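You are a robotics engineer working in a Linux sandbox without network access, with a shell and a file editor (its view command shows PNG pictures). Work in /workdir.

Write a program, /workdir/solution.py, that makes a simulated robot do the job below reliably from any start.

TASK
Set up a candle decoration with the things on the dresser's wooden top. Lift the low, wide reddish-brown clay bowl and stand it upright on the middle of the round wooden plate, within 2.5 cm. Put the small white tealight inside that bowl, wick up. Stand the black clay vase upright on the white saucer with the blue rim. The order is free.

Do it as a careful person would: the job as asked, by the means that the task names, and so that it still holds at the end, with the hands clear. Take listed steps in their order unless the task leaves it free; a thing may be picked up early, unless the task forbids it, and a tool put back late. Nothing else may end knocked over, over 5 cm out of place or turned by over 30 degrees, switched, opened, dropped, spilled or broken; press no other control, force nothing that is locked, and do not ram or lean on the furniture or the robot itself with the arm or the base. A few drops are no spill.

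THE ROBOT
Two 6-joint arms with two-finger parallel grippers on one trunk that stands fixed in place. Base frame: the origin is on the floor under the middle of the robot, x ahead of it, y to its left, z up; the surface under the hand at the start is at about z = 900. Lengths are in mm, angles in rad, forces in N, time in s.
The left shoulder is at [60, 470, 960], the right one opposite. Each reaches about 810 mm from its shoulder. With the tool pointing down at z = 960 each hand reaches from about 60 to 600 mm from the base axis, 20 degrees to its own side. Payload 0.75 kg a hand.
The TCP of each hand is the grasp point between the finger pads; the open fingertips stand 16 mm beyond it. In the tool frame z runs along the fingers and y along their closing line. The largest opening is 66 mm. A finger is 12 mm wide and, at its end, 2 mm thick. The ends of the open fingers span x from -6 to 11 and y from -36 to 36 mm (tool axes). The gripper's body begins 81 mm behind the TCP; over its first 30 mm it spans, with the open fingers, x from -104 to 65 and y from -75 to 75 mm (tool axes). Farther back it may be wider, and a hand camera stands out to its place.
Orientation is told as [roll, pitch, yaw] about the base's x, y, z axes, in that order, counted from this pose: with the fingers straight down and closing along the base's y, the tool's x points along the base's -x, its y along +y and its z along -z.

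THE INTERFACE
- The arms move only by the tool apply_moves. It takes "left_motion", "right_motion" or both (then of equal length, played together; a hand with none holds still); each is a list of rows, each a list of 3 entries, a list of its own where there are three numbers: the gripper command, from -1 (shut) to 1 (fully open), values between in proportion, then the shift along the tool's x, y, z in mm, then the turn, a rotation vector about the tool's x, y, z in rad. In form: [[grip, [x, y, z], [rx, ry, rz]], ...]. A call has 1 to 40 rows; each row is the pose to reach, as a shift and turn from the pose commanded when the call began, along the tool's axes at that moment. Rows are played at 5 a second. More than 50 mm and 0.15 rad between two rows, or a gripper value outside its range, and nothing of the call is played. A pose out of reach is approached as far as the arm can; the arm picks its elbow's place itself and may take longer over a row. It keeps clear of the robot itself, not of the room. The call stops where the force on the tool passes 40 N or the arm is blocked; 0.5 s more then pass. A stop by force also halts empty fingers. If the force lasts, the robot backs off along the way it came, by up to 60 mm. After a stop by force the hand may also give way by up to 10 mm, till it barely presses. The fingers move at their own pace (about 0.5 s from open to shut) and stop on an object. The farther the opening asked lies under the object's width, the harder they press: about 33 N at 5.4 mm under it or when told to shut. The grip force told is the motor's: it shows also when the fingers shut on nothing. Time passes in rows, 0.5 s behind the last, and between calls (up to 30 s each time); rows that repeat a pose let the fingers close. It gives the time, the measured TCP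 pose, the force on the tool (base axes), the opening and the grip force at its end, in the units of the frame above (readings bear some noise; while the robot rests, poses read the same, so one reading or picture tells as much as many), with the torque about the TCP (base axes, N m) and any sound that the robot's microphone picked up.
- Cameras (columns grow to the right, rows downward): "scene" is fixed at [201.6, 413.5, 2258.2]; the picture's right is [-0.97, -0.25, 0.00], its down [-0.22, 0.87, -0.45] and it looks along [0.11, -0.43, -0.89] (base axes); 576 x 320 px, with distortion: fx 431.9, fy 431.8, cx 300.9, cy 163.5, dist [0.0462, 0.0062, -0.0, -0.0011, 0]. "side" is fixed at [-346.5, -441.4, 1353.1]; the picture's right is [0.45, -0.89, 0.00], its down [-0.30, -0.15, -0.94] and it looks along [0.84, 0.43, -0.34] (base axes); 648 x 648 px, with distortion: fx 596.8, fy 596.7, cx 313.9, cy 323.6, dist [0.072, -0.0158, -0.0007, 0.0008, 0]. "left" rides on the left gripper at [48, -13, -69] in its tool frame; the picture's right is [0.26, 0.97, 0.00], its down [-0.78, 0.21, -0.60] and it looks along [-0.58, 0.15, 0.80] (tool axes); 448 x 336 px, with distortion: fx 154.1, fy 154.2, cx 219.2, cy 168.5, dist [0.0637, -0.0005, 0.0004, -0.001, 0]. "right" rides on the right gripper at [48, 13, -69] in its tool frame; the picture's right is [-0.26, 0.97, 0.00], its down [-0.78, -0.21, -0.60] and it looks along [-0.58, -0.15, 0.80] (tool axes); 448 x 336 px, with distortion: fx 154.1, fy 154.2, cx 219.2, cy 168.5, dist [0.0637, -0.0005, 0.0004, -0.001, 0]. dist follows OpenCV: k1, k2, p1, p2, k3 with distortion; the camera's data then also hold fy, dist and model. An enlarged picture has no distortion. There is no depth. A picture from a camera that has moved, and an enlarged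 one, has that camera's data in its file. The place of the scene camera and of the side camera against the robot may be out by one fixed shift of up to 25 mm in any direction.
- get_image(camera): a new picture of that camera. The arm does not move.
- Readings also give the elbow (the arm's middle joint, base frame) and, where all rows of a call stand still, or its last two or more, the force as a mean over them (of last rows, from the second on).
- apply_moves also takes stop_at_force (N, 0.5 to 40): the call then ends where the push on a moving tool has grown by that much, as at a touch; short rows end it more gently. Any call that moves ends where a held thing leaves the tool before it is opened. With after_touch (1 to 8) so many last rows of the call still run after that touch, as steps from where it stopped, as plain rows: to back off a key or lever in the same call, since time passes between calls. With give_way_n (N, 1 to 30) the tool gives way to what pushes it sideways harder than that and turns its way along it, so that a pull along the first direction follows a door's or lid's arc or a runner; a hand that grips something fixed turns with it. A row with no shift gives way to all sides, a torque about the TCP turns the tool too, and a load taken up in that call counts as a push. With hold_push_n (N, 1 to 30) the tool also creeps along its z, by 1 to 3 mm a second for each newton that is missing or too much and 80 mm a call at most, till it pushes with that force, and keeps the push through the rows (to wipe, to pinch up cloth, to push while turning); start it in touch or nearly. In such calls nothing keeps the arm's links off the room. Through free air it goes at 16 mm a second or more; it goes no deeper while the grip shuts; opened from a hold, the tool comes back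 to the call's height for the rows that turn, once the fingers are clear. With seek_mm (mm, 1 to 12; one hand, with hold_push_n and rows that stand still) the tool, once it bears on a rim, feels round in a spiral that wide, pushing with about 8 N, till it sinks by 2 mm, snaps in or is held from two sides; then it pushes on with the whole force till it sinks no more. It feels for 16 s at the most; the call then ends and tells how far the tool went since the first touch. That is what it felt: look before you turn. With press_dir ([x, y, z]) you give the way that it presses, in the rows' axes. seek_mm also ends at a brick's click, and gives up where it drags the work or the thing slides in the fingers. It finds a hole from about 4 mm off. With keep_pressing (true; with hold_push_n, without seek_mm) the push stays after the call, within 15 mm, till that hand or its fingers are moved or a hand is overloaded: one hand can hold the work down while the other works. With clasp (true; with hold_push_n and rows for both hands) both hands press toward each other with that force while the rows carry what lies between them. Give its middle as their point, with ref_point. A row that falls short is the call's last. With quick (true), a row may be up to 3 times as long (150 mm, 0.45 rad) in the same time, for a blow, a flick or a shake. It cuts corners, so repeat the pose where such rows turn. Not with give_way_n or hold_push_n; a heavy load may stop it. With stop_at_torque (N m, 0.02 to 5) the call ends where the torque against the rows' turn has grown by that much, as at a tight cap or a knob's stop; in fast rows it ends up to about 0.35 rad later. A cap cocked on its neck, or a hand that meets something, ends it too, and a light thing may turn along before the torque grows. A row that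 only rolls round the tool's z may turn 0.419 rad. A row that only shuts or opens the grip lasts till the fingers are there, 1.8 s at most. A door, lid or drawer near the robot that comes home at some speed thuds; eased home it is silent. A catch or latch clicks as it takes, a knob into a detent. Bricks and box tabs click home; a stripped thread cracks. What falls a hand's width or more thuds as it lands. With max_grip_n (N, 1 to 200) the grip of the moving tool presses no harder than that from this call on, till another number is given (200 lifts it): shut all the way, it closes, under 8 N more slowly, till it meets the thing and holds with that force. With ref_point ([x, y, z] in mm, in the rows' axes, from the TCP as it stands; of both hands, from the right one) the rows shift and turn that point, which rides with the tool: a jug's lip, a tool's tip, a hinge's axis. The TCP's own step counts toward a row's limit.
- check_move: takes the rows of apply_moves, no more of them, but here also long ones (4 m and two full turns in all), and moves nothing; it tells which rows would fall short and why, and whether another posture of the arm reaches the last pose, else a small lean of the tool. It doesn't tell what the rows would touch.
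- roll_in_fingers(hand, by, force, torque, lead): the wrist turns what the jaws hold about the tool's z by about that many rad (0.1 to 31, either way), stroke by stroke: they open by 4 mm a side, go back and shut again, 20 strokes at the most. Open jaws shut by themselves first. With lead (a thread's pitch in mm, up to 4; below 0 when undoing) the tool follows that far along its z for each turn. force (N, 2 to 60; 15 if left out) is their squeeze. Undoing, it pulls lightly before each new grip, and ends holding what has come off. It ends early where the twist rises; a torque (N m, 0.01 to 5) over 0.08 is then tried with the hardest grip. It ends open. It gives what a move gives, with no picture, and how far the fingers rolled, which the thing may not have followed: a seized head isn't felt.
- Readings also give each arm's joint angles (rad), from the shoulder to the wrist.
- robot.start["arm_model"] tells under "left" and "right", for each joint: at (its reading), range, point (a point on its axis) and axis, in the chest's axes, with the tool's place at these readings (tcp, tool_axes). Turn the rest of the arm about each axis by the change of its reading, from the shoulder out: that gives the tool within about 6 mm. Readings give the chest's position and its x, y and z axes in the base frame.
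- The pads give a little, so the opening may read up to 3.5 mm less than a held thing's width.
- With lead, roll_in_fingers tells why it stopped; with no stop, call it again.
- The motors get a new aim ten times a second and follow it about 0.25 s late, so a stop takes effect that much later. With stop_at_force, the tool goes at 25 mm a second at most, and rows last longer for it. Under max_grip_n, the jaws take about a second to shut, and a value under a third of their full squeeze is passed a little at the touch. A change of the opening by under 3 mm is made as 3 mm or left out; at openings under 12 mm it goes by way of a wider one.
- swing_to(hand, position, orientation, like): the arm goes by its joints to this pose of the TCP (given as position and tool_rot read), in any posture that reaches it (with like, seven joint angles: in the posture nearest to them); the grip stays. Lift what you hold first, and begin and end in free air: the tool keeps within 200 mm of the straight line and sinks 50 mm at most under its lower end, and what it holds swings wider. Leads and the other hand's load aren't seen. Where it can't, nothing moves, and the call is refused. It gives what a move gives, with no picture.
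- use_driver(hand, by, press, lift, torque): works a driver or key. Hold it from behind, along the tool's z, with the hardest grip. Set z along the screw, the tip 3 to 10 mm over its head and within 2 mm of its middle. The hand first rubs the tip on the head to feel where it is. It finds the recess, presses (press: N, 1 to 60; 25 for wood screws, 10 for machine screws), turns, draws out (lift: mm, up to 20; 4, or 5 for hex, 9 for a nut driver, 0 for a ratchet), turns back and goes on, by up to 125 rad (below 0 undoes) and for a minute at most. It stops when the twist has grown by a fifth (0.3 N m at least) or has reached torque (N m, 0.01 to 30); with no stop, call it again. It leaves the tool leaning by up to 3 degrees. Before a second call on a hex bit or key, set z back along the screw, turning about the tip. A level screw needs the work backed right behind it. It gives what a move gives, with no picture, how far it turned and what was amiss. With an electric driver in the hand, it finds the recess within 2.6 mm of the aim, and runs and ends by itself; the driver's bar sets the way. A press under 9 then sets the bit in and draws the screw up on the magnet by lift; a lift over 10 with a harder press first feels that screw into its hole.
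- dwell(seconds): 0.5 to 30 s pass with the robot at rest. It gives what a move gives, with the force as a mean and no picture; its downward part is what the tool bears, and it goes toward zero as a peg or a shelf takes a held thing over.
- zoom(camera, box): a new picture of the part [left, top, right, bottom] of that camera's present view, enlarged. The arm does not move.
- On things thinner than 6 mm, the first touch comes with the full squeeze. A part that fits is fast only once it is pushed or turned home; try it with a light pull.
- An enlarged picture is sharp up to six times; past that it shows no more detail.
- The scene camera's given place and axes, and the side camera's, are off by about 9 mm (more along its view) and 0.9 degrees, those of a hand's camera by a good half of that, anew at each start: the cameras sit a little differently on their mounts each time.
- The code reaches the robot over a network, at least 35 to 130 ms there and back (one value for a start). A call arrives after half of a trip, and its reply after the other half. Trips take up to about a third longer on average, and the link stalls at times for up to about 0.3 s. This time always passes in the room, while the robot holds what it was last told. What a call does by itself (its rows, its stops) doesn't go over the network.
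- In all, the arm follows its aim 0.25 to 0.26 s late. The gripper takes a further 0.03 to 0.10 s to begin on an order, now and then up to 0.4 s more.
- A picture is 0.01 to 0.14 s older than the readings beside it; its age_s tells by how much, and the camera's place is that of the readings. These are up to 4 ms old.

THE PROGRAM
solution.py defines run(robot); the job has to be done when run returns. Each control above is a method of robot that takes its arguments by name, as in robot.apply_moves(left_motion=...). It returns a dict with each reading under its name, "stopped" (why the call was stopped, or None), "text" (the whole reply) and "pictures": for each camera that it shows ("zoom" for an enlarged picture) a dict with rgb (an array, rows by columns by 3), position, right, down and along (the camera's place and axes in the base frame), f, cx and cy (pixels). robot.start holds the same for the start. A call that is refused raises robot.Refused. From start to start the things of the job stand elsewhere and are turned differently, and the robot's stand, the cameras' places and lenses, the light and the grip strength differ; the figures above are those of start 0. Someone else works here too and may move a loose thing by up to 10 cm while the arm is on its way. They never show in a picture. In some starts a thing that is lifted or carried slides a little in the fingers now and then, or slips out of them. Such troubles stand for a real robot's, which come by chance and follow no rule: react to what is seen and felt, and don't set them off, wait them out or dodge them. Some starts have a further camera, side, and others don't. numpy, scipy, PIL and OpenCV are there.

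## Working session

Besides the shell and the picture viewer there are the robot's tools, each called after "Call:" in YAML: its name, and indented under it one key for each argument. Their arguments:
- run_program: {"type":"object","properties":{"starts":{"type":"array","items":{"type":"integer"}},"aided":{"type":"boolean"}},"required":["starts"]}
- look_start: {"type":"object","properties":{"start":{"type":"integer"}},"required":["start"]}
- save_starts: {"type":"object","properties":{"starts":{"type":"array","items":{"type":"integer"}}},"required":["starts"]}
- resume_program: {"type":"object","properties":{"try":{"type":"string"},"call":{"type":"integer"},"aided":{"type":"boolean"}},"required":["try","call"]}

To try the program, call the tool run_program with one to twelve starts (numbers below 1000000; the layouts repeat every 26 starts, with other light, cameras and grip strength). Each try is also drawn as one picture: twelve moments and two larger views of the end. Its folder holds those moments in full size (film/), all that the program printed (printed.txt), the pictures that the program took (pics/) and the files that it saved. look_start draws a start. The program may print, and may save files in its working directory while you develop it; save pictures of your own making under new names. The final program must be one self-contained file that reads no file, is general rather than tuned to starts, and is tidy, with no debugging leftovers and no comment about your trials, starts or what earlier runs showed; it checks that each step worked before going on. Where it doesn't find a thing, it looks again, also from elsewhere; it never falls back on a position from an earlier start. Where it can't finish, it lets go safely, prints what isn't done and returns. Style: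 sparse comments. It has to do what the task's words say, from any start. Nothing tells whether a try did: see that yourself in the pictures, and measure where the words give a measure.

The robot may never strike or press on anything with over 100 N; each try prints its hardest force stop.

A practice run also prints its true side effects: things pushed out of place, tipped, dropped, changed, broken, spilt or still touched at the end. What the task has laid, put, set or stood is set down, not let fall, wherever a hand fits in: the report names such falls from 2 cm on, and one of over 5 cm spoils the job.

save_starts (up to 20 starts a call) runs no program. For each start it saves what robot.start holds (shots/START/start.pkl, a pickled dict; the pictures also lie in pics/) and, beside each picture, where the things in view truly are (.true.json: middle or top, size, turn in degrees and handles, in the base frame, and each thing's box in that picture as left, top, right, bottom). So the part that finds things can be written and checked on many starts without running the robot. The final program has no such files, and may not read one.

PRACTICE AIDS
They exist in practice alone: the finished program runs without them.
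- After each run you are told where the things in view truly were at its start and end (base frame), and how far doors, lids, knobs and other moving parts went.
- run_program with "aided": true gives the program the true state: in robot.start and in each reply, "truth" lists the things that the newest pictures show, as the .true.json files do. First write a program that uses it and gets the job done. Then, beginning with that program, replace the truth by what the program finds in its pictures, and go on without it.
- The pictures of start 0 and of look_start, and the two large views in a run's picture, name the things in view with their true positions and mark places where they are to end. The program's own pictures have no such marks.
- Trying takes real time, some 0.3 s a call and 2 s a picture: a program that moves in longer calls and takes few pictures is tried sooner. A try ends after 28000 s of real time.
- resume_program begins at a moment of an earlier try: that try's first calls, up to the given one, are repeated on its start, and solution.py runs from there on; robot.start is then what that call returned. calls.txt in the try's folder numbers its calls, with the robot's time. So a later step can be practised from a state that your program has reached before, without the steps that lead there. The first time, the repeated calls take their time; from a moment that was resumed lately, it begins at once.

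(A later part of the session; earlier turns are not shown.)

```bash
cd /workdir; mkdir -p dev view; cat > dev/lib.py <<'E'
import pickle, json, glob, os, numpy as np, cv2
def starts():
    return sorted(int(os.path.basename(d)) for d in glob.glob('/workdir/shots/*') if os.path.exists(d+'/start.pkl'))
def load(s):
    return pickle.load(open(f'/workdir/shots/{s}/start.pkl','rb'))
def truth(s):
    out={}; allt=[]
    for f in glob.glob(f'/workdir/shots/{s}/pics/*.true.json'):
        for t in json.load(open(f))['things']:
            if 'centre' not in t: continue
            k=(t['name'],tuple(t['centre']))
            if k not in [ (a['name'],tuple(a['centre'])) for a in allt]: allt.append(t)
            out.setdefault(t['name'],t)
    out['_all']=allt
    return out
E
cd dev; python3 -c "
from lib import *
for s in starts():
    t=truth(s); d=load(s)
    def f(n):
        if n not in t: return n+' MISSING'
        a=t[n]; return '%s %s %s y%d'%(n.split()[-1],[int(x) for x in a['centre']],[int(x) for x in a['size']],a['yaw'])
    print(s,' | '.join(f(n) for n in ['clay bowl','wooden plate','tealight','black clay vase','saucer']), 'side' in d['pictures'])
"; python3 -c "
from lib import *
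for s in starts():
    t=truth(s); d=load(s)
    print(s,[(a['name'],[int(x) for x in a['centre']],[int(x) for x in a.get('size',[])]) for a in t['_all'] if a['name'] not in ['clay bowl','wooden plate','tealight','black clay vase','saucer','wine tumbler','coin'] and 'knob' not in a['name']])
"; python3 -c "
from lib import *
for s in starts():
    d=load(s); p=d['pictures']
    print(s,d['left_position'],d['right_position'],d['chest position'],p['scene']['position'],p['scene']['along'],p['scene']['f'],p['scene']['rgb'].shape,p['side']['position'],p['side']['f'],p['side']['rgb'].shape,p['left']['f'],p['left']['rgb'].shape)
"
```

```text
0 bowl [473, 75, 934] [105, 91, 67] y14 | plate [618, -179, 908] [228, 228, 16] y177 | tealight [350, -194, 908] [38, 38, 16] y118 | vase [515, -454, 993] [90, 78, 186] y-75 | saucer [385, -305, 908] [124, 124, 16] y-83 True
1 bowl [458, 158, 934] [105, 91, 67] y70 | plate [567, -50, 908] [228, 228, 16] y-90 | tealight [357, 160, 908] [38, 38, 16] y14 | vase [557, -310, 993] [90, 78, 186] y-90 | saucer [357, -195, 908] [124, 124, 16] y165 True
2 bowl [558, 220, 934] [105, 91, 67] y-90 | plate [618, 0, 908] [228, 228, 16] y-90 | tealight [453, 171, 908] [38, 38, 16] y-72 | vase [608, -260, 993] [90, 78, 186] y-90 | saucer [384, -37, 908] [124, 124, 16] y179 True
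3 bowl [547, 120, 934] [105, 91, 67] y-90 | plate [649, -89, 908] [228, 228, 16] y77 | tealight [428, 68, 908] [38, 38, 16] y147 | vase [521, -318, 993] [90, 78, 186] y-158 | saucer [410, -131, 908] [124, 124, 16] y3 True
4 bowl [408, 204, 934] [105, 91, 67] y-168 | plate [570, 0, 908] [228, 228, 16] y-90 | tealight [321, 7, 908] [38, 38, 16] y138 | vase [560, -260, 993] [90, 78, 186] y-90 | saucer [348, -124, 908] [124, 124, 16] y-133 True
5 bowl [468, 111, 934] [105, 91, 67] y-164 | plate [582, -150, 908] [228, 228, 16] y-99 | tealight [378, -140, 908] [38, 38, 16] y-25 | vase [482, -511, 993] [90, 78, 186] y-17 | saucer [347, -280, 908] [124, 124, 16] y-49 True
6 bowl [444, 78, 934] [105, 91, 67] y156 | plate [510, -157, 908] [228, 228, 16] y-90 | tealight [308, 54, 908] [38, 38, 16] y-43 | vase [463, -444, 993] [90, 78, 186] y-18 | saucer [370, -307, 908] [124, 124, 16] y-90 True
7 bowl [463, 164, 934] [105, 91, 67] y72 | plate [572, -50, 908] [228, 228, 16] y-90 | tealight [356, 128, 908] [38, 38, 16] y160 | vase [562, -310, 993] [90, 78, 186] y-90 | saucer [365, -83, 908] [124, 124, 16] y17 True
8 bowl [495, 65, 934] [105, 91, 67] y-162 | plate [598, -157, 908] [228, 228, 16] y88 | tealight [313, 1, 908] [38, 38, 16] y-13 | vase [456, -425, 993] [90, 78, 186] y165 | saucer [370, -293, 908] [124, 124, 16] y-90 True
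9 bowl [325, 73, 934] [105, 91, 67] y-134 | plate [553, -187, 908] [228, 228, 16] y89 | tealight [382, -241, 908] [38, 38, 16] y108 | vase [475, -392, 993] [90, 78, 186] y-96 | saucer [333, -398, 908] [124, 124, 16] y-93 True
10 bowl [504, 82, 934] [105, 91, 67] y-119 | plate [560, -156, 908] [228, 228, 16] y-90 | tealight [394, -182, 908] [38, 38, 16] y25 | vase [516, -486, 993] [90, 78, 186] y103 | saucer [420, -306, 908] [124, 124, 16] y-90 True
11 bowl [325, 108, 934] [105, 91, 67] y-153 | plate [579, -92, 908] [228, 228, 16] y-112 | tealight [317, -136, 908] [38, 38, 16] y-31 | vase [493, -479, 993] [90, 78, 186] y87 | saucer [366, -390, 908] [124, 124, 16] y2 True
12 bowl [470, 198, 934] [105, 91, 67] y41 | plate [596, -27, 908] [228, 228, 16] y13 | tealight [325, 117, 908] [38, 38, 16] y-124 | vase [493, -267, 993] [90, 78, 186] y113 | saucer [351, -250, 908] [124, 124, 16] y-179 True
13 bowl [461, 102, 934] [105, 91, 67] y-1 | plate [510, -93, 908] [228, 228, 16] y-90 | tealight [297, 109, 908] [38, 38, 16] y-64 | vase [495, -340, 993] [90, 78, 186] y-86 | saucer [367, -293, 908] [124, 124, 16] y9 True
14 bowl [466, 148, 934] [105, 91, 67] y-162 | plate [510, -84, 908] [228, 228, 16] y-90 | tealight [291, -72, 908] [38, 38, 16] y-145 | vase [477, -385, 993] [90, 78, 186] y47 | saucer [370, -234, 908] [124, 124, 16] y-90 True
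15 bowl [372, 145, 934] [105, 91, 67] y173 | plate [625, 61, 908] [228, 228, 16] y51 | tealight [412, -34, 908] [38, 38, 16] y52 | vase [530, -432, 993] [90, 78, 186] y-171 | saucer [421, -259, 908] [124, 124, 16] y-80 True
16 bowl [353, 76, 934] [105, 91, 67] y-46 | plate [510, -222, 908] [228, 228, 16] y-90 | tealight [355, -220, 908] [38, 38, 16] y179 | vase [467, -545, 993] [90, 78, 186] y-63 | saucer [370, -372, 908] [124, 124, 16] y-90 True
17 bowl [541, 196, 934] [105, 91, 67] y-72 | plate [630, -38, 908] [228, 228, 16] y85 | tealight [378, 92, 908] [38, 38, 16] y-68 | vase [539, -424, 993] [90, 78, 186] y103 | saucer [377, -167, 908] [124, 124, 16] y5 True
19 bowl [423, 55, 934] [105, 91, 67] y85 | plate [588, -195, 908] [228, 228, 16] y5 | tealight [297, -7, 908] [38, 38, 16] y134 | vase [472, -468, 993] [90, 78, 186] y135 | saucer [359, -193, 908] [124, 124, 16] y-85 True
20 bowl [457, 146, 934] [105, 91, 67] y157 | plate [580, -79, 908] [228, 228, 16] y83 | tealight [359, 138, 908] [38, 38, 16] y-90 | vase [560, -310, 993] [90, 78, 186] y-90 | saucer [331, -117, 908] [124, 124, 16] y28 True
21 bowl [476, 174, 934] [105, 91, 67] y-37 | plate [560, -93, 908] [228, 228, 16] y-90 | tealight [361, 89, 908] [38, 38, 16] y62 | vase [529, -430, 993] [90, 78, 186] y-148 | saucer [420, -243, 908] [124, 124, 16] y-90 True
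22 bowl [477, 169, 934] [105, 91, 67] y38 | plate [557, -50, 908] [228, 228, 16] y-90 | tealight [352, 83, 908] [38, 38, 16] y88 | vase [547, -310, 993] [90, 78, 186] y-90 | saucer [404, -259, 908] [124, 124, 16] y0 True
23 bowl [421, 141, 934] [105, 91, 67] y-100 | plate [574, -110, 908] [228, 228, 16] y-73 | tealight [300, -70, 908] [38, 38, 16] y4 | vase [485, -376, 993] [90, 78, 186] y40 | saucer [315, -195, 908] [124, 124, 16] y-179 True
24 bowl [484, 164, 934] [105, 91, 67] y-112 | plate [560, -50, 908] [228, 228, 16] y-90 | tealight [397, -25, 908] [38, 38, 16] y-133 | vase [550, -310, 993] [90, 78, 186] y-90 | saucer [340, -162, 908] [124, 124, 16] y56 True
25 bowl [456, 145, 934] [105, 91, 67] y151 | plate [563, -50, 908] [228, 228, 16] y-90 | tealight [318, -34, 908] [38, 38, 16] y170 | vase [553, -310, 993] [90, 78, 186] y-90 | saucer [423, -200, 908] [124, 124, 16] y-90 True
26 bowl [473, 75, 934] [105, 91, 67] y14 | plate [618, -179, 908] [228, 228, 16] y177 | tealight [350, -194, 908] [38, 38, 16] y118 | vase [515, -454, 993] [90, 78, 186] y-75 | saucer [385, -305, 908] [124, 124, 16] y-83 True
27 bowl [458, 158, 934] [105, 91, 67] y70 | plate [567, -50, 908] [228, 228, 16] y-90 | tealight [357, 160, 908] [38, 38, 16] y14 | vase [557, -310, 993] [90, 78, 186] y-90 | saucer [357, -195, 908] [124, 124, 16] y165 True
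28 bowl [558, 220, 934] [105, 91, 67] y-90 | plate [618, 0, 908] [228, 228, 16] y-90 | tealight [453, 171, 908] [38, 38, 16] y-72 | vase [608, -260, 993] [90, 78, 186] y-90 | saucer [384, -37, 908] [124, 124, 16] y179 True
29 bowl [547, 120, 934] [105, 91, 67] y-90 | plate [649, -89, 908] [228, 228, 16] y77 | tealight [428, 68, 908] [38, 38, 16] y147 | vase [521, -318, 993] [90, 78, 186] y-158 | saucer [410, -131, 908] [124, 124, 16] y3 True
30 bowl [408, 204, 934] [105, 91, 67] y-168 | plate [570, 0, 908] [228, 228, 16] y-90 | tealight [321, 7, 908] [38, 38, 16] y138 | vase [560, -260, 993] [90, 78, 186] y-90 | saucer [348, -124, 908] [124, 124, 16] y-133 True
31 bowl [468, 111, 934] [105, 91, 67] y-164 | plate [582, -150, 908] [228, 228, 16] y-99 | tealight [378, -140, 908] [38, 38, 16] y-25 | vase [482, -511, 993] [90, 78, 186] y-17 | saucer [347, -280, 908] [124, 124, 16] y-49 True
32 bowl [444, 78, 934] [105, 91, 67] y157 | plate [510, -157, 908] [228, 228, 16] y-90 | tealight [308, 54, 908] [38, 38, 16] y-43 | vase [463, -444, 993] [90, 78, 186] y-18 | saucer [370, -307, 908] [124, 124, 16] y-90 True
33 bowl [463, 164, 934] [105, 91, 67] y72 | plate [572, -50, 908] [228, 228, 16] y-90 | tealight [356, 128, 908] [38, 38, 16] y159 | vase [562, -310, 993] [90, 78, 186] y-90 | saucer [365, -83, 908] [124, 124, 16] y17 True
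34 bowl [495, 65, 934] [105, 91, 67] y-162 | plate [598, -157, 908] [228, 228, 16] y88 | tealight [313, 1, 908] [38, 38, 16] y-14 | vase [456, -425, 993] [90, 78, 186] y165 | saucer [370, -293, 908] [124, 124, 16] y-90 True
35 bowl [325, 73, 934] [105, 91, 67] y-134 | plate [553, -187, 908] [228, 228, 16] y89 | tealight [382, -241, 908] [38, 38, 16] y108 | vase [475, -392, 993] [90, 78, 186] y-96 | saucer [333, -398, 908] [124, 124, 16] y-93 True
36 bowl [504, 82, 934] [105, 91, 67] y-119 | plate [560, -156, 908] [228, 228, 16] y-90 | tealight [394, -182, 908] [38, 38, 16] y25 | vase [516, -486, 993] [90, 78, 186] y103 | saucer [420, -306, 908] [124, 124, 16] y-90 True
37 bowl [325, 108, 934] [105, 91, 67] y-153 | plate [579, -92, 908] [228, 228, 16] y-112 | tealight [317, -136, 908] [38, 38, 16] y-31 | vase [493, -479, 993] [90, 78, 186] y87 | saucer [366, -390, 908] [124, 124, 16] y2 True
38 bowl [470, 198, 934] [105, 91, 67] y41 | plate [596, -27, 908] [228, 228, 16] y13 | tealight [325, 117, 908] [38, 38, 16] y-124 | vase [493, -267, 993] [90, 78, 186] y113 | saucer [351, -250, 908] [124, 124, 16] y-179 True
39 bowl [461, 102, 934] [105, 91, 67] y-1 | plate [510, -93, 908] [228, 228, 16] y-90 | tealight [297, 109, 908] [38, 38, 16] y-64 | vase [495, -340, 993] [90, 78, 186] y-86 | saucer [367, -293, 908] [124, 124, 16] y9 True
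0 [('radio', [612, 489, 996], [260, 86, 192]), ('felt polishing block', [500, 261, 917], [80, 50, 34])]
1 [('spare mate gourd', [548, -118, 1363], [77, 66, 89]), ('spare mate gourd', [545, -17, 1363], [77, 66, 89]), ('clay jug', [564, 105, 1394], [129, 100, 151]), ('felt polishing block', [507, 370, 917], [80, 50, 34]), ('dresser top drawer', [447, -60, 747], []), ('coffee cup', [552, -390, 1345], [92, 64, 58])]
2 [('spare mate gourd', [598, -68, 1363], [77, 66, 89]), ('spare mate gourd', [595, 33, 1363], [77, 66, 89]), ('dresser top drawer', [497, -10, 747], [])]
3 [('radio', [659, 548, 996], [260, 86, 192]), ('spare mate gourd', [595, -67, 1363], [77, 66, 89]), ('spare mate gourd', [598, -168, 1363], [77, 66, 89]), ('dresser top drawer', [497, -110, 747], [])]
4 [('spare mate gourd', [548, -68, 1363], [77, 66, 89]), ('spare mate gourd', [545, 33, 1363], [77, 66, 89]), ('clay jug', [564, 155, 1394], [129, 100, 151]), ('dresser top drawer', [447, -10, 747], []), ('felt polishing block', [510, 420, 917], [80, 50, 34])]
5 [('radio', [562, 529, 996], [260, 86, 192]), ('felt polishing block', [450, 301, 917], [80, 50, 34]), ('open tin of wax', [610, 301, 911], [84, 84, 22]), ('spare mate gourd', [548, -118, 1363], [77, 66, 89]), ('coffee cup', [552, -390, 1345], [92, 64, 58])]
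6 [('radio', [562, 491, 996], [260, 86, 192]), ('felt polishing block', [450, 263, 917], [80, 50, 34]), ('open tin of wax', [610, 263, 911], [84, 84, 22]), ('spare mate gourd', [548, -168, 1363], [77, 66, 89]), ('spare mate gourd', [545, -67, 1363], [77, 66, 89])]
7 [('spare mate gourd', [548, -118, 1363], [77, 66, 89]), ('spare mate gourd', [545, -17, 1363], [77, 66, 89]), ('clay jug', [564, 105, 1394], [129, 100, 151]), ('felt polishing block', [512, 370, 917], [80, 50, 34]), ('dresser top drawer', [447, -60, 747], [])]
8 [('felt polishing block', [450, 277, 917], [80, 50, 34]), ('spare mate gourd', [548, -118, 1363], [77, 66, 89]), ('spare mate gourd', [545, -17, 1363], [77, 66, 89]), ('coffee cup', [552, -390, 1345], [92, 64, 58]), ('clay jug', [564, 105, 1394], [129, 100, 151]), ('dresser top drawer', [447, -60, 747], [])]
9 [('radio', [562, 443, 996], [260, 86, 192]), ('coffee cup', [552, -390, 1345], [92, 64, 58]), ('coffee cup', [553, -506, 1345], [92, 64, 58]), ('felt polishing block', [450, 215, 917], [80, 50, 34])]
10 [('radio', [612, 492, 996], [260, 86, 192]), ('coffee cup', [602, -390, 1345], [92, 64, 58]), ('spare mate gourd', [598, -118, 1363], [77, 66, 89]), ('felt polishing block', [500, 264, 917], [80, 50, 34])]
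11 [('coffee cup', [552, -340, 1345], [92, 64, 58]), ('radio', [562, 462, 996], [260, 86, 192]), ('coffee cup', [553, -456, 1345], [92, 64, 58]), ('button tin lid', [608, -450, 1024], []), ('felt polishing block', [450, 234, 917], [80, 50, 34])]
12 [('radio', [562, 592, 996], [260, 86, 192]), ('spare mate gourd', [548, -68, 1363], [77, 66, 89]), ('spare mate gourd', [545, 33, 1363], [77, 66, 89]), ('coffee cup', [552, -340, 1345], [92, 64, 58]), ('felt polishing block', [450, 364, 917], [80, 50, 34])]
13 [('spare mate gourd', [548, -118, 1363], [77, 66, 89]), ('spare mate gourd', [545, -17, 1363], [77, 66, 89]), ('felt polishing block', [450, 327, 917], [80, 50, 34]), ('clay jug', [564, 105, 1394], [129, 100, 151]), ('dresser top drawer', [447, -60, 747], []), ('button tin lid', [608, -500, 1024], [])]
14 [('radio', [562, 564, 996], [260, 86, 192]), ('felt polishing block', [450, 336, 917], [80, 50, 34])]
15 [('spare mate gourd', [598, -68, 1363], [77, 66, 89]), ('spare mate gourd', [595, 33, 1363], [77, 66, 89]), ('felt polishing block', [500, 361, 917], [80, 50, 34]), ('coffee cup', [602, -340, 1345], [92, 64, 58]), ('dresser top drawer', [497, -10, 747], [])]
16 [('coffee cup', [553, -506, 1345], [92, 64, 58]), ('coffee cup', [552, -390, 1345], [92, 64, 58]), ('button tin lid', [608, -500, 1024], []), ('radio', [562, 426, 996], [260, 86, 192])]
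17 [('radio', [612, 612, 996], [260, 86, 192]), ('felt polishing block', [500, 384, 917], [80, 50, 34])]
19 [('radio', [562, 498, 996], [260, 86, 192]), ('felt polishing block', [450, 270, 917], [80, 50, 34]), ('coffee cup', [552, -390, 1345], [92, 64, 58])]
20 [('spare mate gourd', [548, -118, 1363], [77, 66, 89]), ('spare mate gourd', [545, -17, 1363], [77, 66, 89]), ('clay jug', [564, 105, 1394], [129, 100, 151]), ('felt polishing block', [510, 370, 917], [80, 50, 34]), ('dresser top drawer', [447, -60, 747], []), ('coffee cup', [552, -390, 1345], [92, 64, 58])]
21 [('radio', [612, 555, 996], [260, 86, 192]), ('spare mate gourd', [598, -68, 1363], [77, 66, 89]), ('felt polishing block', [500, 327, 917], [80, 50, 34]), ('spare mate gourd', [595, 33, 1363], [77, 66, 89])]
22 [('spare mate gourd', [548, -118, 1363], [77, 66, 89]), ('spare mate gourd', [545, -17, 1363], [77, 66, 89]), ('clay jug', [564, 105, 1394], [129, 100, 151]), ('dresser top drawer', [447, -60, 747], []), ('felt polishing block', [497, 370, 917], [80, 50, 34])]
23 [('spare mate gourd', [545, 33, 1363], [77, 66, 89]), ('spare mate gourd', [548, -68, 1363], [77, 66, 89]), ('felt polishing block', [450, 364, 917], [80, 50, 34]), ('clay jug', [564, 155, 1394], [129, 100, 151]), ('button tin lid', [608, -450, 1024], []), ('dresser top drawer', [447, -10, 747], [])]
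24 [('spare mate gourd', [548, -118, 1363], [77, 66, 89]), ('radio', [612, 598, 996], [260, 86, 192]), ('coffee cup', [552, -390, 1345], [92, 64, 58]), ('spare mate gourd', [545, -17, 1363], [77, 66, 89])]
25 [('spare mate gourd', [548, -118, 1363], [77, 66, 89]), ('spare mate gourd', [545, -17, 1363], [77, 66, 89]), ('radio', [615, 598, 996], [260, 86, 192]), ('felt polishing block', [503, 370, 917], [80, 50, 34])]
26 [('radio', [612, 489, 996], [260, 86, 192]), ('felt polishing block', [500, 261, 917], [80, 50, 34]), ('coffee cup', [602, -390, 1345], [92, 64, 58])]
27 [('spare mate gourd', [548, -118, 1363], [77, 66, 89]), ('spare mate gourd', [545, -17, 1363], [77, 66, 89]), ('clay jug', [564, 105, 1394], [129, 100, 151]), ('dresser top drawer', [447, -60, 747], []), ('felt polishing block', [507, 370, 917], [80, 50, 34])]
28 [('spare mate gourd', [598, -68, 1363], [77, 66, 89]), ('spare mate gourd', [595, 33, 1363], [77, 66, 89]), ('dresser top drawer', [497, -10, 747], [])]
29 [('radio', [659, 548, 996], [260, 86, 192]), ('spare mate gourd', [595, -67, 1363], [77, 66, 89]), ('spare mate gourd', [598, -168, 1363], [77, 66, 89]), ('dresser top drawer', [497, -110, 747], [])]
30 [('spare mate gourd', [545, 33, 1363], [77, 66, 89]), ('spare mate gourd', [548, -68, 1363], [77, 66, 89]), ('clay jug', [564, 155, 1394], [129, 100, 151]), ('dresser top drawer', [447, -10, 747], []), ('felt polishing block', [510, 420, 917], [80, 50, 34])]
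31 [('radio', [562, 529, 996], [260, 86, 192]), ('felt polishing block', [450, 301, 917], [80, 50, 34]), ('open tin of wax', [610, 301, 911], [84, 84, 22]), ('spare mate gourd', [548, -118, 1363], [77, 66, 89]), ('coffee cup', [552, -390, 1345], [92, 64, 58])]
32 [('spare mate gourd', [548, -168, 1363], [77, 66, 89]), ('felt polishing block', [450, 263, 917], [80, 50, 34]), ('spare mate gourd', [545, -67, 1363], [77, 66, 89]), ('clay jug', [564, 55, 1394], [129, 100, 151]), ('button tin lid', [608, -550, 1024], []), ('dresser top drawer', [447, -110, 747], [])]
33 [('felt polishing block', [512, 370, 917], [80, 50, 34]), ('clay jug', [564, 105, 1394], [129, 100, 151]), ('spare mate gourd', [548, -118, 1363], [77, 66, 89]), ('spare mate gourd', [545, -17, 1363], [77, 66, 89]), ('dresser top drawer', [447, -60, 747], [])]
34 [('spare mate gourd', [548, -118, 1363], [77, 66, 89]), ('felt polishing block', [450, 277, 917], [80, 50, 34]), ('spare mate gourd', [545, -17, 1363], [77, 66, 89]), ('clay jug', [564, 105, 1394], [129, 100, 151]), ('dresser top drawer', [447, -60, 747], []), ('open tin of wax', [610, 277, 911], [84, 84, 22])]
35 [('coffee cup', [552, -390, 1345], [92, 64, 58]), ('radio', [562, 443, 996], [260, 86, 192]), ('button tin lid', [608, -500, 1024], [])]
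36 [('radio', [612, 492, 996], [260, 86, 192]), ('felt polishing block', [500, 264, 917], [80, 50, 34]), ('coffee cup', [602, -390, 1345], [92, 64, 58])]
37 [('coffee cup', [552, -340, 1345], [92, 64, 58]), ('radio', [562, 462, 996], [260, 86, 192]), ('coffee cup', [553, -456, 1345], [92, 64, 58]), ('felt polishing block', [450, 234, 917], [80, 50, 34])]
38 [('radio', [562, 592, 996], [260, 86, 192]), ('spare mate gourd', [548, -68, 1363], [77, 66, 89]), ('spare mate gourd', [545, 33, 1363], [77, 66, 89]), ('coffee cup', [552, -340, 1345], [92, 64, 58]), ('felt polishing block', [450, 364, 917], [80, 50, 34])]
39 [('spare mate gourd', [548, -118, 1363], [77, 66, 89]), ('spare mate gourd', [545, -17, 1363], [77, 66, 89]), ('felt polishing block', [450, 327, 917], [80, 50, 34]), ('coffee cup', [552, -390, 1345], [92, 64, 58]), ('clay jug', [564, 105, 1394], [129, 100, 151]), ('dresser top drawer', [447, -60, 747], [])]
0 [396.7, 469.5, 1114.1] [327.2, -260.9, 1119.6] [-0.0, 0.2, 960.0] [ 201.6  413.5 2258.2] [ 0.1097 -0.4334 -0.8945] 431.9 (320, 576, 3) [-346.5 -441.4 1353.1] 596.8 (648, 648, 3) 154.1 (336, 448, 3)
1 [271.5, 103.9, 1118.0] [264.1, -120.0, 1118.5] [0.1, 0.1, 960.0] [ 244.4 -204.9 1847.4] [ 0.1391  0.2256 -0.9642] 353.4 (320, 576, 3) [ 264.6  683.8 1296.7] 851.0 (648, 648, 3) 154.1 (336, 448, 3)
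2 [238.4, 671.0, 1112.3] [279.9, -76.0, 1117.8] [0.0, -0.1, 960.0] [ 312.9  132.9 2018.8] [ 0.1157 -0.1669 -0.9792] 431.9 (320, 576, 3) [ 193.3 -659.4 1439.2] 558.9 (648, 648, 3) 154.1 (336, 448, 3)
3 [346.1, 698.5, 1103.5] [264.2, -119.2, 1118.8] [-0.0, 0.1, 959.9] [ 316.5 -160.  1978.4] [ 0.1383  0.0914 -0.9862] 426.2 (320, 576, 3) [ -12.2 -653.6 1245.2] 874.5 (648, 648, 3) 154.1 (336, 448, 3)
4 [262.1, 125.5, 1118.1] [262.1, -124.4, 1118.4] [0.0, -0.0, 960.1] [ 326.3 -190.  1837.6] [-0.0148  0.2495 -0.9683] 344.2 (320, 576, 3) [ 239.4  684.7 1364.4] 797.2 (648, 648, 3) 154.1 (336, 448, 3)
5 [396.5, 469.7, 1113.7] [289.1, -205.3, 1118.5] [-0.1, 0.1, 959.8] [ 311.1  -84.1 2022.1] [ 0.0016 -0.0572 -0.9984] 324.5 (320, 576, 3) [ 122.4 -931.7 1235.8] 629.2 (648, 648, 3) 154.1 (336, 448, 3)
6 [396.6, 470.1, 1120.1] [284.5, -212.4, 1119.5] [-0.3, -0.0, 960.0] [ 251.8 -335.9 1945.5] [ 0.0772  0.236  -0.9687] 374.8 (320, 576, 3) [ -22.5 -851.3 1213.1] 555.3 (648, 648, 3) 154.1 (336, 448, 3)
7 [263.7, 121.8, 1140.4] [272.1, -100.0, 1118.5] [0.1, -0.1, 960.2] [ 316.3 -285.5 1816. ] [ 0.05    0.3429 -0.938 ] 359.7 (320, 576, 3) [ 211.5  674.4 1197.4] 743.2 (648, 648, 3) 154.1 (336, 448, 3)
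8 [286.4, 47.3, 1116.9] [292.2, -199.5, 1118.7] [0.0, -0.0, 959.9] [ 274.7 -372.  1870.9] [ 0.0473  0.2858 -0.9571] 333.8 (320, 576, 3) [ 365.2  985.1 1257.9] 874.5 (648, 648, 3) 154.1 (336, 448, 3)
9 [300.7, 470.4, 1157.9] [276.0, -314.1, 1161.2] [-0.1, 0.1, 959.9] [ 204.9 -341.1 2281.2] [ 0.0557  0.1714 -0.9836] 431.9 (320, 576, 3) [-378.6 -472.3 1223.1] 536.1 (648, 648, 3) 154.1 (336, 448, 3)
10 [393.7, 621.8, 1105.9] [325.7, -262.1, 1119.9] [-0.1, 0.0, 960.0] [ 416.5 -369.4 2009.3] [-0.079   0.3235 -0.9429] 243.2 (320, 576, 3) [  67.6  973.2 1284.1] 874.5 (648, 648, 3) 154.1 (336, 448, 3)
11 [300.7, 470.2, 1158.0] [306.4, -284.8, 1149.7] [-0.2, 0.0, 960.0] [ 323.4 -227.  1986.4] [-0.0198  0.1141 -0.9933] 294.0 (320, 576, 3) [-554.3 -787.6 1450.4] 689.7 (648, 648, 3) 154.1 (336, 448, 3)
12 [330.4, 715.6, 1101.1] [273.3, -96.9, 1118.2] [0.1, -0.0, 960.1] [ 107.4 -238.3 2289.3] [ 0.1727  0.173  -0.9697] 431.9 (320, 576, 3) [ 319.7 -702.7 1421.5] 599.7 (648, 648, 3) 154.1 (336, 448, 3)
13 [288.0, 40.9, 1117.0] [296.6, -193.6, 1119.1] [0.0, -0.0, 960.1] [ 335.7  145.7 2215.9] [-0.0621 -0.1873 -0.9803] 431.9 (320, 576, 3) [ 261.3 -920.2 1200. ] 757.5 (648, 648, 3) 154.1 (336, 448, 3)
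14 [397.1, 470.2, 1114.9] [324.7, -264.0, 1119.6] [-0.0, 0.1, 960.2] [ 331.8 -149.9 1981.9] [-0.039   0.1229 -0.9916] 290.0 (320, 576, 3) [-479.4 1322.3 1705.3] 874.5 (648, 648, 3) 154.1 (336, 448, 3)
15 [278.2, 83.0, 1118.2] [301.1, -186.3, 1118.6] [-0.1, -0.1, 960.1] [ 265.9 -404.5 1899.6] [ 0.1336  0.3512 -0.9267] 379.0 (320, 576, 3) [ 468.8  730.2 1285.3] 649.7 (648, 648, 3) 154.1 (336, 448, 3)
16 [300.5, 470.0, 1158.6] [334.2, -453.4, 1167.7] [0.1, 0.0, 960.0] [  95.4  156.4 1984.1] [ 0.2844 -0.1318 -0.9496] 425.7 (320, 576, 3) [ 166.3 -957.7 1400. ] 670.6 (648, 648, 3) 154.1 (336, 448, 3)
17 [340.6, 706.2, 1104.7] [262.3, -124.3, 1141.5] [-0.0, 0.1, 960.2] [ 336.4  181.5 2096.9] [ 0.0242 -0.2473 -0.9686] 409.3 (320, 576, 3) [-532.5 -779.6 1449.2] 666.3 (648, 648, 3) 154.1 (336, 448, 3)
19 [397.1, 470.1, 1115.5] [320.4, -268.7, 1119.6] [-0.2, 0.1, 959.9] [ 162.5   25.  1988.6] [ 0.1986 -0.1283 -0.9716] 336.3 (320, 576, 3) [ 249.7 -886.4 1425.1] 638.0 (648, 648, 3) 154.1 (336, 448, 3)
20 [271.1, 103.8, 1117.3] [262.1, -125.0, 1117.8] [0.0, -0.1, 960.2] [ 170.9 -283.1 2183.6] [ 0.1795  0.2309 -0.9563] 431.9 (320, 576, 3) [ 295.6 -795.1 1393.7] 806.7 (648, 648, 3) 154.1 (336, 448, 3)
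21 [276.6, 628.3, 1111.9] [262.3, -123.5, 1118.3] [0.1, 0.1, 960.0] [ 425.7 -190.5 2052.8] [-0.0943  0.0919 -0.9913] 326.9 (320, 576, 3) [ 289.7 -856.8 1452.4] 694.7 (648, 648, 3) 154.1 (336, 448, 3)
22 [282.6, 66.1, 1116.9] [312.7, -166.9, 1118.8] [-0.1, 0.0, 960.1] [ 306.1 -194.8 2192.2] [ 0.0176  0.1539 -0.9879] 431.9 (320, 576, 3) [ 336.3 -811.8 1234.6] 645.2 (648, 648, 3) 154.1 (336, 448, 3)
23 [279.8, 78.1, 1118.1] [291.8, -201.6, 1119.3] [0.1, -0.1, 960.0] [ 345.8   -1.9 1882.1] [-0.0237 -0.0385 -0.999 ] 374.6 (320, 576, 3) [ 304.   661.9 1279.3] 775.6 (648, 648, 3) 154.1 (336, 448, 3)
24 [270.0, 636.8, 1112.4] [297.0, -193.1, 1140.6] [-0.0, 0.0, 959.9] [ 239.8  218.3 2022.1] [ 0.0868 -0.2867 -0.9541] 431.9 (320, 576, 3) [-350.6 -445.6 1232.7] 507.8 (648, 648, 3) 154.1 (336, 448, 3)
25 [275.4, 630.0, 1112.1] [314.1, -163.9, 1119.1] [-0.2, 0.1, 959.9] [ 340.2 -163.1 1987.2] [-0.0161  0.1117 -0.9936] 407.5 (320, 576, 3) [  23.1 1001.1 1278.5] 874.5 (648, 648, 3) 154.1 (336, 448, 3)
26 [396.8, 469.7, 1114.2] [343.0, -297.9, 1119.3] [0.1, 0.0, 960.1] [ 182.6  211.2 1942.3] [ 0.1859 -0.3714 -0.9097] 373.3 (320, 576, 3) [-634.1 -688.3 1291.3] 731.5 (648, 648, 3) 154.1 (336, 448, 3)
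27 [273.9, 97.6, 1118.1] [268.4, -110.5, 1118.3] [-0.1, -0.2, 960.0] [ 319.1 -290.7 1837.9] [ 0.023   0.329  -0.9441] 366.9 (320, 576, 3) [ 294.   650.7 1401.2] 798.5 (648, 648, 3) 154.1 (336, 448, 3)
28 [238.7, 671.1, 1112.0] [282.2, -67.4, 1117.5] [-0.0, 0.1, 960.2] [ 164.   304.4 1979.8] [ 0.2775 -0.3333 -0.9011] 431.9 (320, 576, 3) [ 134.3 -691.7 1286.7] 830.7 (648, 648, 3) 154.1 (336, 448, 3)
29 [347.4, 698.8, 1103.4] [263.1, -121.3, 1118.4] [-0.1, -0.1, 960.0] [ 319.8  142.9 2035.9] [ 0.0791 -0.2534 -0.9641] 431.9 (320, 576, 3) [ 377.2 -765.7 1313.6] 696.0 (648, 648, 3) 154.1 (336, 448, 3)
30 [275.1, 93.9, 1117.9] [266.2, -115.5, 1118.3] [0.1, -0.2, 960.1] [ 359.5  -89.9 1854.4] [-0.0336  0.0962 -0.9948] 322.8 (320, 576, 3) [ 224.1 1036.8 1423.9] 874.5 (648, 648, 3) 154.1 (336, 448, 3)
31 [396.7, 469.6, 1113.9] [286.3, -209.2, 1118.9] [-0.0, -0.0, 959.9] [ 228.8 -184.9 1999.9] [ 0.1286  0.049  -0.9905] 431.9 (320, 576, 3) [ 235.5 -897.7 1451.6] 836.1 (648, 648, 3) 154.1 (336, 448, 3)
32 [286.1, 49.8, 1117.3] [316.1, -275.5, 1150.0] [0.1, 0.0, 960.0] [ 351.6 -310.6 1898.7] [-0.0533  0.189  -0.9805] 315.9 (320, 576, 3) [ 238.6 -969.  1286. ] 770.1 (648, 648, 3) 154.1 (336, 448, 3)
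33 [311.9, 169.3, 1117.8] [263.0, -122.2, 1118.8] [-0.1, 0.0, 959.9] [ 142.5  -90.2 1809.6] [ 0.2552  0.0343 -0.9663] 414.8 (320, 576, 3) [-149.2  450.7 1256. ] 741.8 (648, 648, 3) 154.1 (336, 448, 3)
34 [285.3, 54.0, 1117.1] [297.0, -192.3, 1157.7] [-0.1, 0.1, 960.0] [ 309.9 -227.4 1898.4] [-0.0071  0.1108 -0.9938] 292.0 (320, 576, 3) [ 121.3  900.3 1466.2] 874.5 (648, 648, 3) 154.1 (336, 448, 3)
35 [300.8, 470.3, 1160.2] [296.1, -346.9, 1164.4] [0.2, 0.0, 959.8] [ 262.9  269.7 2307.6] [ 0.028  -0.2837 -0.9585] 431.9 (320, 576, 3) [-319.4 -521.4 1323.2] 626.2 (648, 648, 3) 154.1 (336, 448, 3)
36 [396.7, 470.6, 1114.6] [384.8, -357.6, 1119.4] [-0.1, -0.0, 960.0] [ 452.  -169.7 2011.7] [-0.0817  0.0358 -0.996 ] 431.9 (320, 576, 3) [-623.8 -603.2 1589.7] 709.6 (648, 648, 3) 154.1 (336, 448, 3)
37 [300.3, 470.3, 1158.6] [284.7, -306.6, 1171.2] [-0.0, 0.1, 959.9] [ 266.6 -285.5 1964.5] [ 0.0283  0.1763 -0.9839] 350.6 (320, 576, 3) [-407.8 -411.6 1312.2] 507.3 (648, 648, 3) 154.1 (336, 448, 3)
38 [330.4, 715.8, 1101.0] [269.2, -107.1, 1118.6] [0.1, -0.0, 960.1] [ 146.4 -259.3 2290.5] [ 0.1379  0.1965 -0.9707] 431.9 (320, 576, 3) [ 300.5 -738.4 1295.7] 732.6 (648, 648, 3) 154.1 (336, 448, 3)
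39 [283.7, 64.6, 1117.4] [305.0, -180.2, 1118.8] [-0.1, 0.2, 960.0] [  77.7 -341.2 2195.3] [ 0.2186  0.2365 -0.9467] 431.9 (320, 576, 3) [ 183.8 -868.1 1360.9] 874.5 (648, 648, 3) 154.1 (336, 448, 3)
```

```bash
cd /workdir/dev; cat > mont.py <<'E'
from lib import *
import sys
def mont(ims,cols,labels=None,scale=1):
    h=max(i.shape[0] for i in ims); w=max(i.shape[1] for i in ims)
    rows=(len(ims)+cols-1)//cols
    M=np.zeros((rows*h,cols*w,3),np.uint8)
    for k,i in enumerate(ims):
        i=i.copy()
        if labels: cv2.putText(i,str(labels[k]),(4,16),0,0.55,(0,255,0),2)
        M[k//cols*h:k//cols*h+i.shape[0],k%cols*w:k%cols*w+i.shape[1]]=i
    if scale!=1: M=cv2.resize(M,None,fx=scale,fy=scale,interpolation=cv2.INTER_AREA if scale<1 else cv2.INTER_CUBIC)
    return M
def save(n,M): cv2.imwrite('/workdir/view/'+n,M[:,:,::-1])
if __name__=='__main__':
    S=starts()
    for j in range(2):
        ss=S[j*12:j*12+12]
        save(f'scene{j}.png',mont([load(s)['pictures']['scene']['rgb'] for s in ss],3,ss))
    ss=S[:12]
    save('side0.png',mont([load(s)['pictures']['side']['rgb'] for s in ss],4,ss,0.7))
    save('right0.png',mont([load(s)['pictures']['right']['rgb'] for s in ss],4,ss))
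E
python3 mont.py
```

```text
(no output)
```

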